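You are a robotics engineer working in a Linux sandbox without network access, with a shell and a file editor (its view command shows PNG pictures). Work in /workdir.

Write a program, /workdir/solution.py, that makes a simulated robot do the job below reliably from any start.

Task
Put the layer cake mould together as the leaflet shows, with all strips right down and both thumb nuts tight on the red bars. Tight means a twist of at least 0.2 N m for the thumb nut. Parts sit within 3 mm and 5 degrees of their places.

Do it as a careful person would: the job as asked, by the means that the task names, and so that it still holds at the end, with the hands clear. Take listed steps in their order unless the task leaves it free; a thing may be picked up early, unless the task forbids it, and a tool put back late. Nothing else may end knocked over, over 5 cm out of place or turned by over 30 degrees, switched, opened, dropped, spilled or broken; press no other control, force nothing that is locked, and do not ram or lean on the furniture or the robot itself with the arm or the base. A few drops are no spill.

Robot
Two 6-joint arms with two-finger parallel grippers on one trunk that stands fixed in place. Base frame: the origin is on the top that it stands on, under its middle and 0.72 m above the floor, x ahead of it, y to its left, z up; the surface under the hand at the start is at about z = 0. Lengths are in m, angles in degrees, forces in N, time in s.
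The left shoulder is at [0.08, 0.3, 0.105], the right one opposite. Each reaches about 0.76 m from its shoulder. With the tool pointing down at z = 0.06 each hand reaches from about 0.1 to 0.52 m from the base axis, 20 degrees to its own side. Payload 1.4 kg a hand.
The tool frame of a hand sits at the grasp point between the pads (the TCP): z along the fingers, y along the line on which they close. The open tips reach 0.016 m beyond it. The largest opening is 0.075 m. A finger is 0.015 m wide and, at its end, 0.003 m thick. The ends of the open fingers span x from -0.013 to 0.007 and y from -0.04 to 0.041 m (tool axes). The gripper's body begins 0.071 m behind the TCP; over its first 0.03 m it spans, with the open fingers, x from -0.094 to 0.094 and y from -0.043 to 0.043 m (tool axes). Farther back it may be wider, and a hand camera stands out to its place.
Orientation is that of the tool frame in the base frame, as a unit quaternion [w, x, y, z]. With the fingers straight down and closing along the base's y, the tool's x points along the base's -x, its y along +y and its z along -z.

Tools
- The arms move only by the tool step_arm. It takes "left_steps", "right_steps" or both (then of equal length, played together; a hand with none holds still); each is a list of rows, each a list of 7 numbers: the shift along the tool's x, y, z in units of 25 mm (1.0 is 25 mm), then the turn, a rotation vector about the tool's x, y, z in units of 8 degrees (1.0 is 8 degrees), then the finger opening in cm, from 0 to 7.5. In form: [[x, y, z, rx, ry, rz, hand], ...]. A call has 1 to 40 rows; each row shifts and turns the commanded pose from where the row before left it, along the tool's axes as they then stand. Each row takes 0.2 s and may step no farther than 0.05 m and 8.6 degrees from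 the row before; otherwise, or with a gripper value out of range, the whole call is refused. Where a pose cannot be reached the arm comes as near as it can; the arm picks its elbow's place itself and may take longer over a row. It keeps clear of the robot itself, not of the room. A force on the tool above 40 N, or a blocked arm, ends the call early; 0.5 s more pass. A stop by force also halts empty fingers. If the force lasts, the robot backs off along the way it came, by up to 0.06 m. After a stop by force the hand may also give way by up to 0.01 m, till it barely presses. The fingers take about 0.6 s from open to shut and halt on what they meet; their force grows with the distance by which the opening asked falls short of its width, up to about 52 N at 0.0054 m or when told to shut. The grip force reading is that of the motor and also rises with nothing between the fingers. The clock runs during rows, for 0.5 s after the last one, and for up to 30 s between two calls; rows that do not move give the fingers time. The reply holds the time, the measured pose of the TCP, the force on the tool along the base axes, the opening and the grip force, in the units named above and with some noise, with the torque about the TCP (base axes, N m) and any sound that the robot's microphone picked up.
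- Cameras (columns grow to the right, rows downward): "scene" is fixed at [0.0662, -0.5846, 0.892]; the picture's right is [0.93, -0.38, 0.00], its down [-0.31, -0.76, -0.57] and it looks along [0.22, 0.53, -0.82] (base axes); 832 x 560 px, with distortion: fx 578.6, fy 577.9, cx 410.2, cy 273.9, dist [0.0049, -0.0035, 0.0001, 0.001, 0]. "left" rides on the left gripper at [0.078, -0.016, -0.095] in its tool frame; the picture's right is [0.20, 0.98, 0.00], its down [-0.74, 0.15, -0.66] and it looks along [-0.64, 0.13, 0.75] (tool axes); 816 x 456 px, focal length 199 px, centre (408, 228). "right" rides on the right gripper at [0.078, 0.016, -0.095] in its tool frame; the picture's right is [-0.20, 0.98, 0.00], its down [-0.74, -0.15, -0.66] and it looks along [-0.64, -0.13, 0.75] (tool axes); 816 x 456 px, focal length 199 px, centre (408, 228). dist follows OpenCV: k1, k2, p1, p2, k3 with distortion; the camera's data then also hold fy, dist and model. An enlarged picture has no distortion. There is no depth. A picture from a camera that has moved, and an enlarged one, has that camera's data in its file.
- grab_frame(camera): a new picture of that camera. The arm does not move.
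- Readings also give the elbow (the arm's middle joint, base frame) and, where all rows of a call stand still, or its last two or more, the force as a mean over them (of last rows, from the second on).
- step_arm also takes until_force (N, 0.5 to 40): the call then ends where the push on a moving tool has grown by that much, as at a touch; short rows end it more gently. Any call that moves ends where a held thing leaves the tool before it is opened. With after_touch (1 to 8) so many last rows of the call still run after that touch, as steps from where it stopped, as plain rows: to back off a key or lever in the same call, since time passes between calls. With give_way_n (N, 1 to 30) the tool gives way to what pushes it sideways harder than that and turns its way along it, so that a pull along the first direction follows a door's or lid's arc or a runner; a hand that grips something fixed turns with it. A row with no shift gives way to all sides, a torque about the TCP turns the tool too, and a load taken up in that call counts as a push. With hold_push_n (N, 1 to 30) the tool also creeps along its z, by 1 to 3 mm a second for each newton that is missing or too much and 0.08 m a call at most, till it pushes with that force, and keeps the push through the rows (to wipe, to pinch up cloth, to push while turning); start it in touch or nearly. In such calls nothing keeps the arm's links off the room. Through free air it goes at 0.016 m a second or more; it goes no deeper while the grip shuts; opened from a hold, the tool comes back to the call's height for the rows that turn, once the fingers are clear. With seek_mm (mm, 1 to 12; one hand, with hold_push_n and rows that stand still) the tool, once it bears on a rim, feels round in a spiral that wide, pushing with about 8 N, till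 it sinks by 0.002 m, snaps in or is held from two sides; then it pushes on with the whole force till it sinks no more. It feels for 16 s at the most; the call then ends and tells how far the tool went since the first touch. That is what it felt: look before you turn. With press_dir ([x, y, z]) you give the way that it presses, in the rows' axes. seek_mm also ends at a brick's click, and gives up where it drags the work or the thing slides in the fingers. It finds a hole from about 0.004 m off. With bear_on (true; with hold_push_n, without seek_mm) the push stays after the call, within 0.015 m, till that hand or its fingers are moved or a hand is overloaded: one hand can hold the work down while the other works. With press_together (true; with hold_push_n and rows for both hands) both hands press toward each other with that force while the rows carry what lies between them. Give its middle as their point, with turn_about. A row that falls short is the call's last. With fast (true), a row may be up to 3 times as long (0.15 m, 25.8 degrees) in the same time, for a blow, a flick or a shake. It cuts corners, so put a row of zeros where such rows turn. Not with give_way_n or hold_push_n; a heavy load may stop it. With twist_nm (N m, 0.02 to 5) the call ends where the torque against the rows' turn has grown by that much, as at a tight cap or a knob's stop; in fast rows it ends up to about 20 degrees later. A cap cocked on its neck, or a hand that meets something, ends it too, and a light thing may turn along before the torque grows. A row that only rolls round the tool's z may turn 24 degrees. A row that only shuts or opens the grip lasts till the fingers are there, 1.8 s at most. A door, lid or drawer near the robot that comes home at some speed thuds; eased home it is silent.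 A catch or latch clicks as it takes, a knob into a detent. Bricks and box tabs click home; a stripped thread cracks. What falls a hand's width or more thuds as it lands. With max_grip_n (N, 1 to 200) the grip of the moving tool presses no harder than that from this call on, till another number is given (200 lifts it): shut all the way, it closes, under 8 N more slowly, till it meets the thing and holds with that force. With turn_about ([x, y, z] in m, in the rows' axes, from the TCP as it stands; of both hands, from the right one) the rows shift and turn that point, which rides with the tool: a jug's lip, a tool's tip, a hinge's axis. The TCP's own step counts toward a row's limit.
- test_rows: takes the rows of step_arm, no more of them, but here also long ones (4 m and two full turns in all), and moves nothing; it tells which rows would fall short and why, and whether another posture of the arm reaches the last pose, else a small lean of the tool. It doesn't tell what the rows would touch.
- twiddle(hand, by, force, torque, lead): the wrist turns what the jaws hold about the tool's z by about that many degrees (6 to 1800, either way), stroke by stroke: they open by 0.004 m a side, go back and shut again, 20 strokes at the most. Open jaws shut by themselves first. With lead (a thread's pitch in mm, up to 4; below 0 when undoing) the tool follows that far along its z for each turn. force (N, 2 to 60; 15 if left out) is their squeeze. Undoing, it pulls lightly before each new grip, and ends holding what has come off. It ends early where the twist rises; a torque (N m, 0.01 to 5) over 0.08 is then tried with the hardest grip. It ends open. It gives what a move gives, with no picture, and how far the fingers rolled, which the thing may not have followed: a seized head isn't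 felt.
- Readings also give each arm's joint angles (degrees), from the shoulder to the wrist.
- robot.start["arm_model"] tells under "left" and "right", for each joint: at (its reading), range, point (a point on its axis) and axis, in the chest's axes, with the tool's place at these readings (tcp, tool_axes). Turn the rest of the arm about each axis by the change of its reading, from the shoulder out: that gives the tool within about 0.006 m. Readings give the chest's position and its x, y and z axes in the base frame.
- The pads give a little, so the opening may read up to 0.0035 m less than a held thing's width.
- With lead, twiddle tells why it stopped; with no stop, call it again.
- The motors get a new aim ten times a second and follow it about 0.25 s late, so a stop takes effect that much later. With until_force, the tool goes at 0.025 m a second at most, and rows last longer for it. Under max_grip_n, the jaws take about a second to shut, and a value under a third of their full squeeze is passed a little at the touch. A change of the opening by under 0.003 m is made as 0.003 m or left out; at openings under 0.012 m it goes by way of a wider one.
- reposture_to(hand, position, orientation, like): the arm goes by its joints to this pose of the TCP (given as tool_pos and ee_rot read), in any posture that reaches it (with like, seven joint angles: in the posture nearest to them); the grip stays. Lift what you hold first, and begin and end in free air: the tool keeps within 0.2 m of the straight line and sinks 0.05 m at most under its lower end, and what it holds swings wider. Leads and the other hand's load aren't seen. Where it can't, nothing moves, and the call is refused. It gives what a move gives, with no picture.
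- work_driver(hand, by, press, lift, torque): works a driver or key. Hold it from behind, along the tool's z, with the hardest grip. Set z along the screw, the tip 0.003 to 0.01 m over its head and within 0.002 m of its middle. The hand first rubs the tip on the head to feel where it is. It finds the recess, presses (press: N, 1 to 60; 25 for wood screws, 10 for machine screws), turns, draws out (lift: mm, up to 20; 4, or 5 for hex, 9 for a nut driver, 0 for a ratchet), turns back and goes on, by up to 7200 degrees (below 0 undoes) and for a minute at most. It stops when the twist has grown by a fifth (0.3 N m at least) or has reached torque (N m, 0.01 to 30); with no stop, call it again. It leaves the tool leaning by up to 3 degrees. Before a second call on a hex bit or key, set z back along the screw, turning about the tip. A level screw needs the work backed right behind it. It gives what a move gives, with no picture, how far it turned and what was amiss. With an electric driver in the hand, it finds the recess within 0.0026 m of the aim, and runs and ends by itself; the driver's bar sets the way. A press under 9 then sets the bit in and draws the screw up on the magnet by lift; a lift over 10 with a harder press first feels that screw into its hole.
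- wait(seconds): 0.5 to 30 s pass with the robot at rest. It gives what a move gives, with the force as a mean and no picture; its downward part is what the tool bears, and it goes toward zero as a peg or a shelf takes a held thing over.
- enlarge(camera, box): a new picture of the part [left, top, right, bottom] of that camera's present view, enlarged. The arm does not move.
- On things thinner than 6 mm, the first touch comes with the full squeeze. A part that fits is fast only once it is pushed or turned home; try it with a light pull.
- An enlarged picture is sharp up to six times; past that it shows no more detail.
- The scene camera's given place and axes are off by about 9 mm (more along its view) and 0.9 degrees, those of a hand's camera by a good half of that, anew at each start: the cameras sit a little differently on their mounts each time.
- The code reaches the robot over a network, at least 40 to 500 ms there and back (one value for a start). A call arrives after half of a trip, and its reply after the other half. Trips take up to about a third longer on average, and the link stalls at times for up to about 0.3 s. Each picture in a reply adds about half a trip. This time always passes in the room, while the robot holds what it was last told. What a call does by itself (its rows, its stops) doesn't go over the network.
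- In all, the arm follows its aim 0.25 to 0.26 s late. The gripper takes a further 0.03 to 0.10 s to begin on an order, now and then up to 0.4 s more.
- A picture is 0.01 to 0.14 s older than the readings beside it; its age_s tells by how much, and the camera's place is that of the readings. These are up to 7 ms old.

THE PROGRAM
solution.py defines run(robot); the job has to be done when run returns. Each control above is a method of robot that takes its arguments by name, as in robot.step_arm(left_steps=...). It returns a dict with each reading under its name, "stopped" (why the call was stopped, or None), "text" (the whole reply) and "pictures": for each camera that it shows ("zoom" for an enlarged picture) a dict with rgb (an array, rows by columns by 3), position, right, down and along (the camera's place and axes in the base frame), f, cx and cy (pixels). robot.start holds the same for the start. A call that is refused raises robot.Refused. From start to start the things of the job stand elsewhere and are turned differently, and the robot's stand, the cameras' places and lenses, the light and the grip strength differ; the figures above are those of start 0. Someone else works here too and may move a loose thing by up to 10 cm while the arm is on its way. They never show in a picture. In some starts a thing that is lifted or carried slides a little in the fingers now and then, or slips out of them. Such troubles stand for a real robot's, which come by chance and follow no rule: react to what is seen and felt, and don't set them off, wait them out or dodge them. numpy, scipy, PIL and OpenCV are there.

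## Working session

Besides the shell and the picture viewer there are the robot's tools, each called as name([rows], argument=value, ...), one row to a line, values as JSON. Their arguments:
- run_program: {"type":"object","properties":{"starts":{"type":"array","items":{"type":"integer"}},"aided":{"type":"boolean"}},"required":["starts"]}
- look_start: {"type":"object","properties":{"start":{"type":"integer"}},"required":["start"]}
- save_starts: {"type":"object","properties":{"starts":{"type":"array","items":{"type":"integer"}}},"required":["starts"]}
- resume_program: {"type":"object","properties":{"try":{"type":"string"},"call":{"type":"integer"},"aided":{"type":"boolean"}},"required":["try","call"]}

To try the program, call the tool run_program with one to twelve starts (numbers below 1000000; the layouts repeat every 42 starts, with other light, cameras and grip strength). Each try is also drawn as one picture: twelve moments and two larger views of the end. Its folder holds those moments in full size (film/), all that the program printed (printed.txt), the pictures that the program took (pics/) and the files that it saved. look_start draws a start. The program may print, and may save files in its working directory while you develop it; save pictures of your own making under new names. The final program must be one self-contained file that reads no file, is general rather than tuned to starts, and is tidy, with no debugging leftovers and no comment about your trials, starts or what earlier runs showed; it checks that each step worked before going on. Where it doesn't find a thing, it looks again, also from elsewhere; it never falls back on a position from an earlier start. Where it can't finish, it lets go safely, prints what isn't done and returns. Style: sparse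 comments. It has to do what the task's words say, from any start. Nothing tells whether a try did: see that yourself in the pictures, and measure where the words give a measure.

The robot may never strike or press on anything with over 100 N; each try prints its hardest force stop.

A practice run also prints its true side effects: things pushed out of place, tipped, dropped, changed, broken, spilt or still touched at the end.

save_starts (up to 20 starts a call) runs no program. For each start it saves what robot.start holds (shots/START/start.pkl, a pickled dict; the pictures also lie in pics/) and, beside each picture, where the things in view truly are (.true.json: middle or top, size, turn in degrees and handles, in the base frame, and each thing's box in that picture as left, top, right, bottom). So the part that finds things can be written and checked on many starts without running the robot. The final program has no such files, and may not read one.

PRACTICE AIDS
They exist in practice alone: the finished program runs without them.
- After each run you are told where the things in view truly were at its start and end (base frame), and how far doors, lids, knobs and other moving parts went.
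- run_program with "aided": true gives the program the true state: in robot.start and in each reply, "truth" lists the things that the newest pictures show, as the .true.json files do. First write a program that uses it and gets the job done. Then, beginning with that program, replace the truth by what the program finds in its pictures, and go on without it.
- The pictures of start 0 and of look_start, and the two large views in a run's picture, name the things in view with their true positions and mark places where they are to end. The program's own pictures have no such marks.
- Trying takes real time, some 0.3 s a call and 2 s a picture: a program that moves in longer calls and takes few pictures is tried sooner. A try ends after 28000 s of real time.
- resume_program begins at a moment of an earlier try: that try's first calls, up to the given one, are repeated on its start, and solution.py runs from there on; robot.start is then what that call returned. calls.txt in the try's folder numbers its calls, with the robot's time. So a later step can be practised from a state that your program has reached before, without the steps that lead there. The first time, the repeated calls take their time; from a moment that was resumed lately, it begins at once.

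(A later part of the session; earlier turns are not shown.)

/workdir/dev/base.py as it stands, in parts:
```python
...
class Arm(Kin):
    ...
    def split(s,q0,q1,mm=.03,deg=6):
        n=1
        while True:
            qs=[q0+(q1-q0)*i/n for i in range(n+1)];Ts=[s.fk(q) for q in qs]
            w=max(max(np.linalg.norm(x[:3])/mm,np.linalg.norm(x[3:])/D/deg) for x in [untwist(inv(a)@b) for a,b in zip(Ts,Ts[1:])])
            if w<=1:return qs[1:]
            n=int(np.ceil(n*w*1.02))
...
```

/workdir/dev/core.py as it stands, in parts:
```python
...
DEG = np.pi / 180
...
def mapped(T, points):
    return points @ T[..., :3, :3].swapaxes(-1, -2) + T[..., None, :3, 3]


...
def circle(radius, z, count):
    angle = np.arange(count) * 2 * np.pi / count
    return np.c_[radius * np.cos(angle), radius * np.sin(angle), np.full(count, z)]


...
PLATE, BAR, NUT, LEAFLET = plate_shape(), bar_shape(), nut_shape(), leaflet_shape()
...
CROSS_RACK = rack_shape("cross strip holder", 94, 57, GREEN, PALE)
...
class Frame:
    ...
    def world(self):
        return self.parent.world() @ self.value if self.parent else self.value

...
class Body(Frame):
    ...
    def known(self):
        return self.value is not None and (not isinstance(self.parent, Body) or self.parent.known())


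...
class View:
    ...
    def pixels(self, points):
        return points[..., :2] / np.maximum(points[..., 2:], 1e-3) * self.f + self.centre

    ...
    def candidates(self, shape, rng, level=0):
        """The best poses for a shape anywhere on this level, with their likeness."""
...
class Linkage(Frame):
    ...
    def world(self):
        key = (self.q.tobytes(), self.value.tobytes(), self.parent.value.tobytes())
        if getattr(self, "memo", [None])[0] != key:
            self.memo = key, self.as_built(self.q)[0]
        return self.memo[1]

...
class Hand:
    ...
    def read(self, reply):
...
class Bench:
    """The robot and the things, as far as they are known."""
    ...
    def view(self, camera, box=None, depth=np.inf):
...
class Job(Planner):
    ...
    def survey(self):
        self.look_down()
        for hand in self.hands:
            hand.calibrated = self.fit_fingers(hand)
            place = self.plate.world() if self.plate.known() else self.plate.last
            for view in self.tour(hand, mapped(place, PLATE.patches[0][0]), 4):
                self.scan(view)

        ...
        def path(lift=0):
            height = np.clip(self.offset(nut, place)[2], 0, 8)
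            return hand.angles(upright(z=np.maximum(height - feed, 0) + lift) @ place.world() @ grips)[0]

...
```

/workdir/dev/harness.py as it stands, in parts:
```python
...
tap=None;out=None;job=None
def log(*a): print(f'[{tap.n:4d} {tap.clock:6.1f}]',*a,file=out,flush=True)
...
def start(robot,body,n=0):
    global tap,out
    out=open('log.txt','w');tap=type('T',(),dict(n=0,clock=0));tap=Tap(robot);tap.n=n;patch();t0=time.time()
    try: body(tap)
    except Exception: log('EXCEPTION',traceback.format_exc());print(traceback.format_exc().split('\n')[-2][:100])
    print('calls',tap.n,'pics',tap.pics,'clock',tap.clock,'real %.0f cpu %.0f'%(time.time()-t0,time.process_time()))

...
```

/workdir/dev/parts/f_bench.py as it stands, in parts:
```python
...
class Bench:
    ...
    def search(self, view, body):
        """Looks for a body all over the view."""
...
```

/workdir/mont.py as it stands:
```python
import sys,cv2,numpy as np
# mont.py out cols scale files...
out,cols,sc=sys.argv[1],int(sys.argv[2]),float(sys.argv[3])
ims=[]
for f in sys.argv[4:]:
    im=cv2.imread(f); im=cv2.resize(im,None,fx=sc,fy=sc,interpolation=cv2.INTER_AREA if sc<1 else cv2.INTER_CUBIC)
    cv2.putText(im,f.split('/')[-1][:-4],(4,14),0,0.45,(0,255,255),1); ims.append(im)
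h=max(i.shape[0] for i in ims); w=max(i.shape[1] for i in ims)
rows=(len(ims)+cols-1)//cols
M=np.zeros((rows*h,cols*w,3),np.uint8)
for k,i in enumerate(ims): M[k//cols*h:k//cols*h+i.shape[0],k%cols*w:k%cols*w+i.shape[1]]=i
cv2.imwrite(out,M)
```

View /workdir/runs/055_start97/pics/008_scene.png

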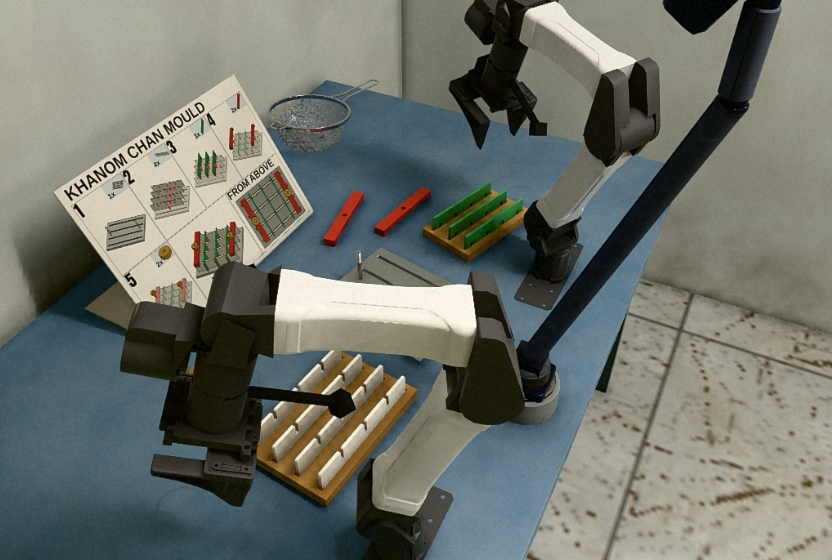

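```bash
cd /workdir; cat > tmp/lf.py <<'E'
import glob,re,numpy as np
rows=[]
for f in sorted(glob.glob('runs/0[3-9]*/log.txt')):
    t=open(f).read()
    m=re.search(r'at leaflet \[(.*?)\] yaw (\S+) truth \(\[(.*?)\], (\S+)\)',t)
    p=re.search(r'at base plate \[(.*?)\] yaw (\S+) truth \(\[(.*?)\], (\S+)\)',t)
    unk=re.findall(r'UNKNOWN (.*)',t)
    if m:
        e=np.array(m[1].split(),float);y=float(m[2]);c=np.array(m[3].split(','),float)*1e3;ty=float(m[4])+90
        g=0
        if p: g=(float(p[2])-float(p[4])+90)%180-90
        foot=c[:2]-96.5*np.array([np.cos(np.radians(ty)),np.sin(np.radians(ty))])
        R=np.array([[np.cos(np.radians(g)),-np.sin(np.radians(g))],[np.sin(np.radians(g)),np.cos(np.radians(g))]])
        d=e[:2]-R@foot
        rows.append('%s:%d,%d,%d%s'%(f[5:-8].replace('_start','/'),d[0],d[1],y-ty-g,' '+str(unk) if unk else ''))
print('  '.join(rows))
E
python tmp/lf.py; cat dev/parts/g_plan.py
```

```text
030/1:-6,3,-1  032/1:-9,4,-1  032/14:7,7,0 ['cross strip holder']  032/15:13,22,0  032/18:0,28,1  032/7:28,-33,0  034/1:-11,5,0  034/14:3,-8,1  035/14:0,-1,1  035/18:-15,-11,2  035/19:-21,-21,0  035/21:4,10,0  035/24:8,-7,0  035/25:-2,0,0  035/7:-12,-7,-1  036/19:-30,-27,0  036/25:-4,-1,-1  036/28:7,18,-1  036/31:21,30,0  036/33:-9,8,0  036/35:-12,5,-2  037/0:2,7,1  037/1:5,-16,0  037/2:9,53,2  037/6:10,10,0 ['cross strip holder']  037/7:-23,-27,-4  037/9:-1,-4,0  045/41:-3,4,1  047/67:-1,5,1  050/67:2,4,-1  056/97:0,-13,-22 ['cross strip holder']
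# Planning

EASE = np.array([0, 0, 12, 5, 0, 0]) * DEG   # further margin to the limits in free air
PINCH = np.array([-0.5, 0, 13])              # where the pads meet, in the tool frame
LEVEL_TIPS = 13                              # the lean in degrees at which the fingers' ends are level
BACK = upright(z=(0, -25, -50))              # tool poses on the way to a part in the other hand
WIDER = 10                                   # how much more the fingers open for it
RETREATS = np.outer((0, 12, 24, 36), (0, -1, 1, 0, 0, 0)) * DEG   # detours that draw the arm in
LOOKOUTS = grid(range(-60, 91, 15), (-25, -5, 15, 30), range(52, 113, 15), (78, 55), 90, range(-105, 106, 30)) * DEG
LOOKOUTS = LOOKOUTS[abs(LOOKOUTS[:, 1:4].sum(1) - 155 * DEG) < 26 * DEG]


def grip_pose(z, offset, lean):
    """The tool's pose in a part's frame that pinches it at height z."""
    downward = np.diag([1.0, -1, -1]) @ rotation(np.multiply.outer(lean, (0, DEG, 0)))
    return upright(-offset, 0, z) @ pose(axes=downward) @ pose(-PINCH)


class Kind:
    """How one kind of part is gripped, how far it is lifted out and from where it is lowered."""

    def __init__(self, width, opening, z, offsets, rise=15, hover=15, play=None, turns=2, press=0):
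        self.width, self.opening, self.z = width, opening, z
        self.rise, self.hover, self.play, self.press = rise, hover, play, press
        offset, lean = grid(offsets, range(-35, 36, 5)).T
        self.grips = grip_pose(z, offset, lean)
        self.costs = ((lean - LEVEL_TIPS * (press > 0)) / 20) ** 2 + (offset / 40) ** 2 + 0.2 * (offset < 0)
        self.turns = upright(yaw=np.arange(turns) * 2 * np.pi / turns)


# A flat strip is so low that the fingers have to be pressed down beside it.
KINDS = {LONG: Kind(5, 20, 31, (16, -16, 28, -28), 15, 10, IN_SLOT),
         CROSS: Kind(5, 20, 29, (0, 45, -45), 15, 44, IN_SLOT),
         BAR: Kind(22, 38, 7, (10, 0, -10), 10, 27, spread(0.4, 0.4, 0.15, 0.3, 0.1, 1.5)),
         NUT: Kind(30, 44, 7, (0,), 10, 17, spread(0.2, 0.2, 0.5, 0.3, 0.3, 90), 24),
         FLAT_LONG: Kind(44, 60, 8, (28, -28, 75, -75), press=7.5),
         FLAT_CROSS: Kind(40, 56, 8, (0, 45, -45), press=7.5),
         TIPPED_BAR: Kind(10, 28, 11, (40, -40)), UPTURNED_BAR: Kind(22, 38, 6, (40, -40)),
         TIPPED_NUT: Kind(16, 32, 22, (0,)), UPTURNED_NUT: Kind(30, 44, 7, (0,), turns=24)}


class Move(NamedTuple):
    """A hand takes a part to a place or, with none, passes it to the other hand."""
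    cost: float
    hand: Hand = None
    grip: np.ndarray = None
    place: Place = None


def cheapest(moves):
    return min(moves, key=lambda move: move.cost, default=Move(np.inf))


class Planner(Bench):
    def load_points(self, hand, opening):
        """Points on the fingers and on what they hold, in the tool frame."""
        points = [hand.finger_cloud(opening)]
        if hand.held:
            points.append(mapped(hand.held.value, hand.held.shape.points[::4]))
        return np.vstack(points)

    def room(self, hand, q, opening, ignore=(), floor=0.0, beside=None):
        """How far the arm keeps off everything else, with the other arm as it is or at beside."""
        centres, radii = hand.spheres(q)
        points = mapped(hand.poses(q), self.load_points(hand, opening))
        centres = np.concatenate([centres[..., 3:, :], points], -2)
        radii = np.r_[radii[3:], np.zeros(points.shape[-2])]
        room = np.minimum(centres[..., 2] - floor, norm(centres[..., :2], axis=-1) - 40)
        if not self.leaflet.known():
            room = np.minimum(room, 520 - centres[..., 0])
        other = self.other(hand)
        for centre, radius in zip(*other.spheres(other.arm.q if beside is None else beside)):
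            room = np.minimum(room, norm(centres - centre, axis=-1) - radius - 12)
        for body in self.bodies():
            if body not in ignore and body is not hand.held:
                local = mapped(inv(body.world()), centres)
                for low, high in body.shape.bounds():
                    room = np.minimum(room, norm(local - np.clip(local, low, high), axis=-1))
        return (room - radii).min(-1)

    def strain(self, hand, q):
        """A cost that grows as joints near their limits."""
        margins = np.minimum(q - hand.arm.low, hand.arm.high - q) / (np.array([20, 20, 35, 10, 20, 20]) * DEG)
        return (np.maximum(0, 1 - margins) ** 2).sum(-1)

    def rate(self, hand, goals, rise, kind, ignore):
        """The cost of working at these tool poses with a straight way up of rise."""
        q, miss = hand.angles(raised(goals, (0, rise, rise + 30)))
        costs = np.full(goals.shape[:-2], np.inf)
        fine = (miss[:2] < 0.3).all(0)
        if fine.any():
            q = q[:, fine]
            room = np.minimum(*(self.room(hand, q[0], opening, ignore, beside=PARKED)
                                for opening in (kind.opening, kind.width)))
            wide = self.room(hand, q[0], kind.opening, set(self.bodies()) - {self.leaflet}, -99, beside=PARKED)
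            tight = np.where((room < 1.5) | (wide < 3), np.inf, 1 / np.maximum(room, 1) + 20 / np.maximum(wide, 1))
            costs[fine] = self.strain(hand, q[:2]).max(0) + miss[2, fine] / 20 + tight
        shoulder = norm(mapped(goals, GRIPPER[:, :3])[..., :2] - hand.arm.stand[:2, 3], axis=-1) - GRIPPER[:, 3]
        costs += np.maximum(0, 75 - shoulder.min(-1)) / 2.5
        for setback in self.setbacks:
            costs += 3 * np.exp(-norm(untwist(inv(setback) @ goals) / spread(*[30] * 6), axis=-1) ** 2)
        return costs

    def grip_costs(self, hand, part, shape, place, grips, rise):
        """The cost of each grip on a part that lies in this shape at this pose, for each way round."""
        kind, ignore = KINDS[shape], [part] if shape.proper in self.slots else [part, self.plate]
        held, hand.held = hand.held, None
        costs = self.rate(hand, place @ kind.turns[:, None] @ grips, rise, kind, ignore)
        hand.held = held
        return costs

    def transfer(self, part, source, place):
        """The easiest move of a part to a place, from the pose source or, with None, as it is held."""
        kind, moves = KINDS[part.shape], []
        for hand in self.hands:
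            if source is not None:
                grips, lift = kind.grips, 0
                picking = kind.costs + self.grip_costs(hand, part, part.shape, source, grips, kind.rise)
            elif hand.held is part:
                grips, picking = inv(part.value)[None], np.zeros((1, 1))
                lift = max(0, 2 - mapped(grips[0], SKIN)[:, 2].min())   # where the fingers stand out below it
            else:
                continue
            placing = np.zeros((1, len(grips))) if place is None else self.grip_costs(
                hand, part, part.shape, upright(z=lift) @ place.world(), grips, kind.hover if place.base else kind.rise)
            costs = picking.min(0) + placing.min(0)
            best = costs.argmin()
            before, after = kind.turns[[picking[:, best].argmin(), placing[:, best].argmin()]]
            moves.append(Move(costs[best], hand, before @ grips[best],
                              place and Place(place.base, place.value @ after @ inv(before))))
        return cheapest(moves)

    def stands(self, part):
        """Free places where a part can be set down to be gripped anew."""
        return ([] if part.shape is NUT else self.vacancies(part)) + self.clearings(part)

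    def clearings(self, part):
        """Places on the bare table with room for the part and the fingers."""
        x, y, yaw = grid(range(160, 460, 30), range(-420, 421, 30), (0, 45, 90, 135)[:1 if part.shape is NUT else 4]).T
        spots, view = upright(x, y, 0, yaw * DEG), self.overview
        ground = grid(*np.linspace(-1, 1, 15) * (part.shape.boxes.max((0, 1))[:2, None] + 25), 0)
        labels = view.lookup(view.label, view.pixels(mapped(inv(view.camera.world()) @ spots, ground)), OTHER)
        free = (labels == TABLE).mean(1) > 0.97
        for body in set(self.bodies()) - {part}:
            local = mapped(inv(body.world()) @ spots, ground)[..., :2]
            low, high = body.shape.boxes.min((0, 1))[:2], body.shape.boxes.max((0, 1))[:2]
            free &= ~((local > low - 5) & (local < high + 5)).all(2).any(1)
        chosen = []
        for spot in sorted(spots[free], key=lambda spot: norm(spot[:2, 3] - (280, 0))):
            if all(norm(spot[:2, 3] - other[:2, 3]) > 80 or spot[0, 0] != other[0, 0] for other in chosen):
                chosen.append(spot)
        return [Place(None, spot) for spot in chosen[:16]]

    def plan(self, part, place):
        """The next move that gets a part to its place, by way of a stand or the other hand where need be."""
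        source = None if any(hand.held is part for hand in self.hands) else part.world()
        if part.shape is not part.shape.proper:
            return self.transfer(part, source, None)
        best = self.transfer(part, source, place)
        if source is None and mapped(inv(part.value), PINCH[None])[0, 2] > part.shape.height - 6:
            best = best._replace(cost=best.cost + 8)   # held by its very edge
        for stand in self.stands(part) if best.cost > 7 else []:
            toll = 3 if stand.base or part.shape not in self.slots else 12   # a strip on the table may topple
            move = self.transfer(part, source, stand) if toll < best.cost else Move(np.inf)
            if move.cost + toll < best.cost:
                cost = move.cost + toll + self.transfer(part, stand.world(), place).cost
                best = cheapest([best, move._replace(cost=cost)])
        return best

    def passing_costs(self, giver, grips):
        """What each of these grips of the other hand costs by its nearness to the giver's fingers."""
        given, taken = map(giver.finger_cloud, (giver.gap, KINDS[giver.held.shape.proper].opening + WIDER))
        gaps = KDTree(given).query(mapped(giver.held.value @ grips, taken))[0].min(-1)
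        return (15 / np.maximum(gaps, 1)) ** 2

    def meeting(self, giver, place):
        """The giver's posture and the other hand's grip for passing a part on, bound for the place."""
        part, taker = giver.held, self.other(giver)
        shape = part.shape.proper
        kind = KINDS[shape]
        grips = part.shape.side @ kind.turns[:, None] @ kind.grips
        placing = self.grip_costs(taker, part, shape, place.world(), kind.grips, kind.hover).min(0)
        costs = (kind.costs + np.minimum(placing, 10) + self.passing_costs(giver, grips)).ravel()
        choices = self.rng.choice(np.argsort(costs)[:20], 30000)
        grips = grips.reshape(-1, 4, 4)[choices]
        spots = pose(self.rng.uniform((240, -80, 160), (400, 80, 260), (len(grips), 3)),
                     Rotation.random(len(grips), self.rng).as_matrix())
        gives, takes = spots @ inv(part.value), spots @ grips
        facing = (gives - takes)[:, 1, 2] * np.sign(taker.arm.stand[1, 3])
        trials = np.argsort(5 * (np.maximum(gives, takes)[:, 2, 2] > 0.2) - facing)[:4000]
        costs, postures = costs[choices[trials]], []
        for hand, goals in ((giver, gives), (taker, takes)):
            q, miss = hand.angles(goals[trials] @ BACK[:, None])
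            costs += (self.strain(hand, q) + miss).max(0)
            postures.append(q)
        q, r = postures
        for i in np.argsort(costs)[:100]:
            rooms = (self.room(giver, q[0, i], giver.gap, floor=STUD_TOP, beside=PARKED),
                     self.room(giver, q[:, i], giver.gap, floor=STUD_TOP, beside=r[0, i]).min(),
                     self.room(taker, r[:, i], kind.opening, [part], STUD_TOP, q[0, i]).min())
            if costs[i] < 30 and min(rooms) > 12:
                return q[0, i], grips[trials[i]]
        raise Trouble(f"the hands can't pass the {shape.name} on")

    def stroke(self, nut, place):
        """The hand and its grips on a nut, turning clockwise, that make the longest stroke."""
        best = (0, None, None)
        for hand in self.hands:
            for lean in range(-30, 31, 5):
                grips = upright(yaw=np.arange(720, 0, -10) * DEG) @ grip_pose(8 + abs(lean) / 15, 0, lean)
                q, miss = hand.angles(raised(place.world() @ grips, (0, 8)), slack=-EASE / 3)
                fine = (miss < 0.3).all(0)
                fine[fine] = self.room(hand, q[0, fine], KINDS[NUT].opening, self.nuts + self.bars + [self.plate],
                                       beside=PARKED) > 8
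                length = 0
                for last, good in enumerate(fine):
                    length = (length + 1) * good
                    worth = length - abs(lean) / 5 + 2 * (hand is self.active)
                    if length > 3 and worth > best[0]:
                        best = worth, hand, grips[last + 1 - length:last + 1]
        if not best[0]:
            raise Trouble("no hand can turn the thumb nut")
        return best[1:]

    def column(self, hand, q, height):
        """Joint angles that take the tool straight up to this height, leaning it off the limits."""
        start = hand.poses(q)
        rise = max(0.0, height - start[2, 3])
        heights = np.linspace(0, rise, 2 + int(rise / 10))
        return hand.angles(raised(start, heights), q, lever=60.0,
                           slack=-np.outer(np.minimum(heights / 40, 1), EASE))[0]

    def route(self, hand, goal):
        """The postures that lead straight up from here, and those across to above the goal."""
        floor = STUD_TOP + 18 + 2 * np.sqrt(hand.tool.doubt_from(None)[2, 2])
        tries = [(least, height, RETREATS, 0) for least in (10, 4) for height in range(110, 260, 15)]
        # Out of a tight spot, any detour will do that soon gains room.
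        wander = self.rng.normal(size=(100, 6)) * np.linspace(0, 40 * DEG, 100)[:, None]
        tries += [(10, height, wander, 2) for height in (245, 170)]
        for least, height, detours, first in tries:
            up, end = self.column(hand, hand.arm.q, height), self.column(hand, goal, height)[-1]
            for detour in detours:
                middle = np.clip((up[-1] + end) / 2 + detour, hand.arm.low, hand.arm.high)
                across = np.vstack([np.linspace(up[-1], middle, 16), np.linspace(middle, end, 16)])
                if self.room(hand, across[first:], hand.opening, floor=floor - least).min() > least:
                    return up, [middle, end][not detour.any():]
        raise Trouble(f"the {hand.side} arm has no free way")

    def sight(self, hand, points, beside):
        """For each lookout, the share of the points that the camera sees, and where the camera is."""
        cameras = hand.poses(LOOKOUTS) @ hand.camera.value
        local = mapped(inv(cameras), points)
        u, v = np.moveaxis(local[..., :2] / np.maximum(local[..., 2:], 1), -1, 0)
        seen = (abs(u) < 1.8) & (abs(v) < 1) & ((v < -0.25) | (abs(u) > v + 0.8))
        eyes = cameras[:, None, :3, 3]
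        rays = points - eyes
        for centre, radius in zip(*self.other(hand).spheres(beside)):
            shares = np.clip(((centre - eyes) * rays).sum(-1) / (rays * rays).sum(-1), 0, 1)
            seen &= norm(eyes + shares[..., None] * rays - centre, axis=-1) > radius
        return seen.mean(1), eyes[:, 0]

    def lookout(self, hand, worth, beside):
        """The lookout of the greatest worth that has room and can be got to."""
        q = LOOKOUTS[np.argsort(-worth)[:400]]
        for posture in (beside, self.other(hand).arm.q):
            q = q[self.room(hand, q, hand.opening, floor=STUD_TOP, beside=posture) > 40]
        for posture in q[:6]:
            with suppress(Trouble):
                self.route(hand, posture)
                return posture
        raise Trouble(f"the {hand.side} arm has no room to look from")
```

```bash
cd /workdir; cat > solution.py <<'E'
import sys; sys.path.insert(0,'/workdir/dev')
import harness as H, core, numpy as np, cv2
from core import *
def body(robot):
    fl=Bench.find_leaflet
    def f(self,view):
        c=view.candidates(LEAFLET,np.random.default_rng(1))
        H.log('leaflet',view.camera.name,' | '.join('%.2f %s y%.0f'%(l,p[:2,3].round(),np.arctan2(p[1,0],p[0,0])/DEG) for l,p in c[:3]))
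        fl(self,view)
        if self.leaflet.known():
            p=self.leaflet.world();H.log('  now %.2f %s y%.0f'%(self.leaflet_likeness,p[:2,3].round(),np.arctan2(p[1,0],p[0,0])/DEG))
            im=view.image.astype(np.uint8)[:,:,::-1].copy();im[view.hidden>0]//=2
            for k,(pts,_) in enumerate(LEAFLET.patches):
                for u in view.pixels(mapped(inv(view.camera.world())@p,pts)): cv2.circle(im,tuple(np.clip(u,-1e4,1e4).astype(int).tolist()),2,((0,0,255),(0,255,0))[k],-1)
            cv2.imwrite('lf%03d.jpg'%H.tap.n,im)
        if view.camera.name=='scene':
            H.log('rack',[(round(l,2),p[:2,3].round()) for l,p in view.candidates(CROSS_RACK,self.rng)])
    Bench.find_leaflet=f
    job=core.Job(robot); job.survey()
def run(robot): H.start(robot,body)
E
```

```text
(no output)
```

run_program(starts=[97], aided=true)

```text
start 97: the program ran to its end; ended at 69 s after 39 calls; force stops 0; side effects: none; picture: runs/057_start97/film.png
truly, at the start (base frame, m): mould base plate middle [0.266, -0.099, 0.039], turned 169.0 degrees; long mould strip middle [0.177, 0.182, 0.031], turned -96.0 degrees; long mould strip middle [0.217, 0.177, 0.031], turned -96.0 degrees; long mould strip middle [0.256, 0.173, 0.031], turned -96.0 degrees; long mould strip middle [0.296, 0.168, 0.031], turned -96.0 degrees; cross mould strip middle [0.19, -0.346, 0.029], turned -108.0 degrees; cross mould strip middle [0.228, -0.359, 0.029], turned -108.0 degrees; cross mould strip middle [0.266, -0.371, 0.029], turned -108.0 degrees; clamp bar middle [0.376, -0.333, 0.008], turned -99.0 degrees; clamp bar middle [0.47, -0.261, 0.008], turned 99.0 degrees; thumb nut middle [0.492, -0.056, 0.008], turned -62.0 degrees; thumb nut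 middle [0.473, 0.19, 0.008], turned 10.0 degrees; cross strip holder middle [0.228, -0.359, 0.011], turned -108.0 degrees; long strip holder middle [0.237, 0.175, 0.011], turned -96.0 degrees; leaflet middle [0.644, -0.051, 0.133], turned -92.0 degrees; sieve middle [0.67, -0.54, 0.046], turned -100.0 degrees
truly, at the end (base frame, m): mould base plate middle [0.266, -0.099, 0.039], turned 169.0 degrees; long mould strip middle [0.177, 0.182, 0.031], turned -96.0 degrees; long mould strip middle [0.217, 0.177, 0.031], turned -96.0 degrees; long mould strip middle [0.256, 0.173, 0.031], turned -96.0 degrees; long mould strip middle [0.296, 0.168, 0.031], turned -96.0 degrees; cross mould strip middle [0.19, -0.346, 0.029], turned -108.0 degrees; cross mould strip middle [0.228, -0.359, 0.029], turned -108.0 degrees; cross mould strip middle [0.266, -0.371, 0.029], turned -108.0 degrees; clamp bar middle [0.376, -0.333, 0.008], turned -99.0 degrees; clamp bar middle [0.47, -0.261, 0.008], turned 99.0 degrees; thumb nut middle [0.492, -0.056, 0.008], turned -62.0 degrees; thumb nut middle [0.473, 0.19, 0.008], turned 10.0 degrees; long strip holder middle [0.237, 0.175, 0.011], turned -96.0 degrees; cross strip holder middle [0.228, -0.359, 0.011], turned -108.0 degrees
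calls 39 pics 13 clock 68.4 real 80 cpu 30
```

```bash
cd /workdir; grep -E "leaflet|now|rack" runs/057_start97/log.txt | cut -c1-190; python mont.py tmp/m.png 3 0.6 runs/057_start97/lf*.jpg
```

```text
[   7    9.3] leaflet scene 1.36 [ 645. -308.] y54 | 1.25 [550. -59.] y-2 | 1.25 [547. -91.] y2
[   7    9.3]   now 1.25 [548. -90.] y2
[   7    9.3] rack [(np.float64(1.34), array([ 243., -340.])), (np.float64(1.33), array([ 243., -340.])), (np.float64(1.33), array([ 243., -340.])), (np.float64(0.75), array([263., 245.])), 
[  14   20.2] leaflet left 1.71 [525. -72.] y-14 | 1.71 [527. -70.] y-15 | 1.66 [524. -57.] y-17
[  14   20.2]   now 1.68 [523. -56.] y-18
[  17   27.2] leaflet left 1.77 [ 511. -104.] y-15 | 1.75 [ 509. -116.] y-10 | 1.28 [ 473. -248.] y6
[  17   27.2]   now 1.75 [ 509. -116.] y-10
[  20   33.9] leaflet left 1.48 [520. -98.] y-12 | 1.24 [ 510. -155.] y-7 | 1.20 [727.  80.] y-97
[  20   33.9]   now 1.75 [ 509. -116.] y-10
[  23   39.3] leaflet left 1.57 [525. -70.] y-6 | 1.55 [526. -70.] y-6 | 1.17 [668. 148.] y-80
[  23   39.3]   now 1.75 [ 509. -116.] y-10
[  30   49.7] leaflet right 1.70 [533. -67.] y-5 | 1.70 [537. -61.] y-6 | 1.65 [525. -79.] y-4
[  30   49.7]   now 1.75 [ 509. -116.] y-10
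[  33   56.2] leaflet right 1.21 [ 631. -323.] y65 | 1.18 [ 606. -309.] y66 | 0.99 [ 533. -239.] y-3
[  33   56.2]   now 1.75 [ 509. -116.] y-10
[  36   62.5] leaflet right 1.17 [655. 211.] y-57 | 0.96 [546.   5.] y-8 | 0.92 [556. 570.] y57
[  36   62.5]   now 1.75 [ 509. -116.] y-10
[  39   68.4] leaflet right 1.60 [544. -56.] y-3 | 1.60 [542. -58.] y-2 | 1.16 [ 532. -209.] y0
[  39   68.4]   now 1.75 [ 509. -116.] y-10
[  39   68.4] at leaflet [ 508.74 -116.14   -0.  ] yaw -10.3 truth None
```

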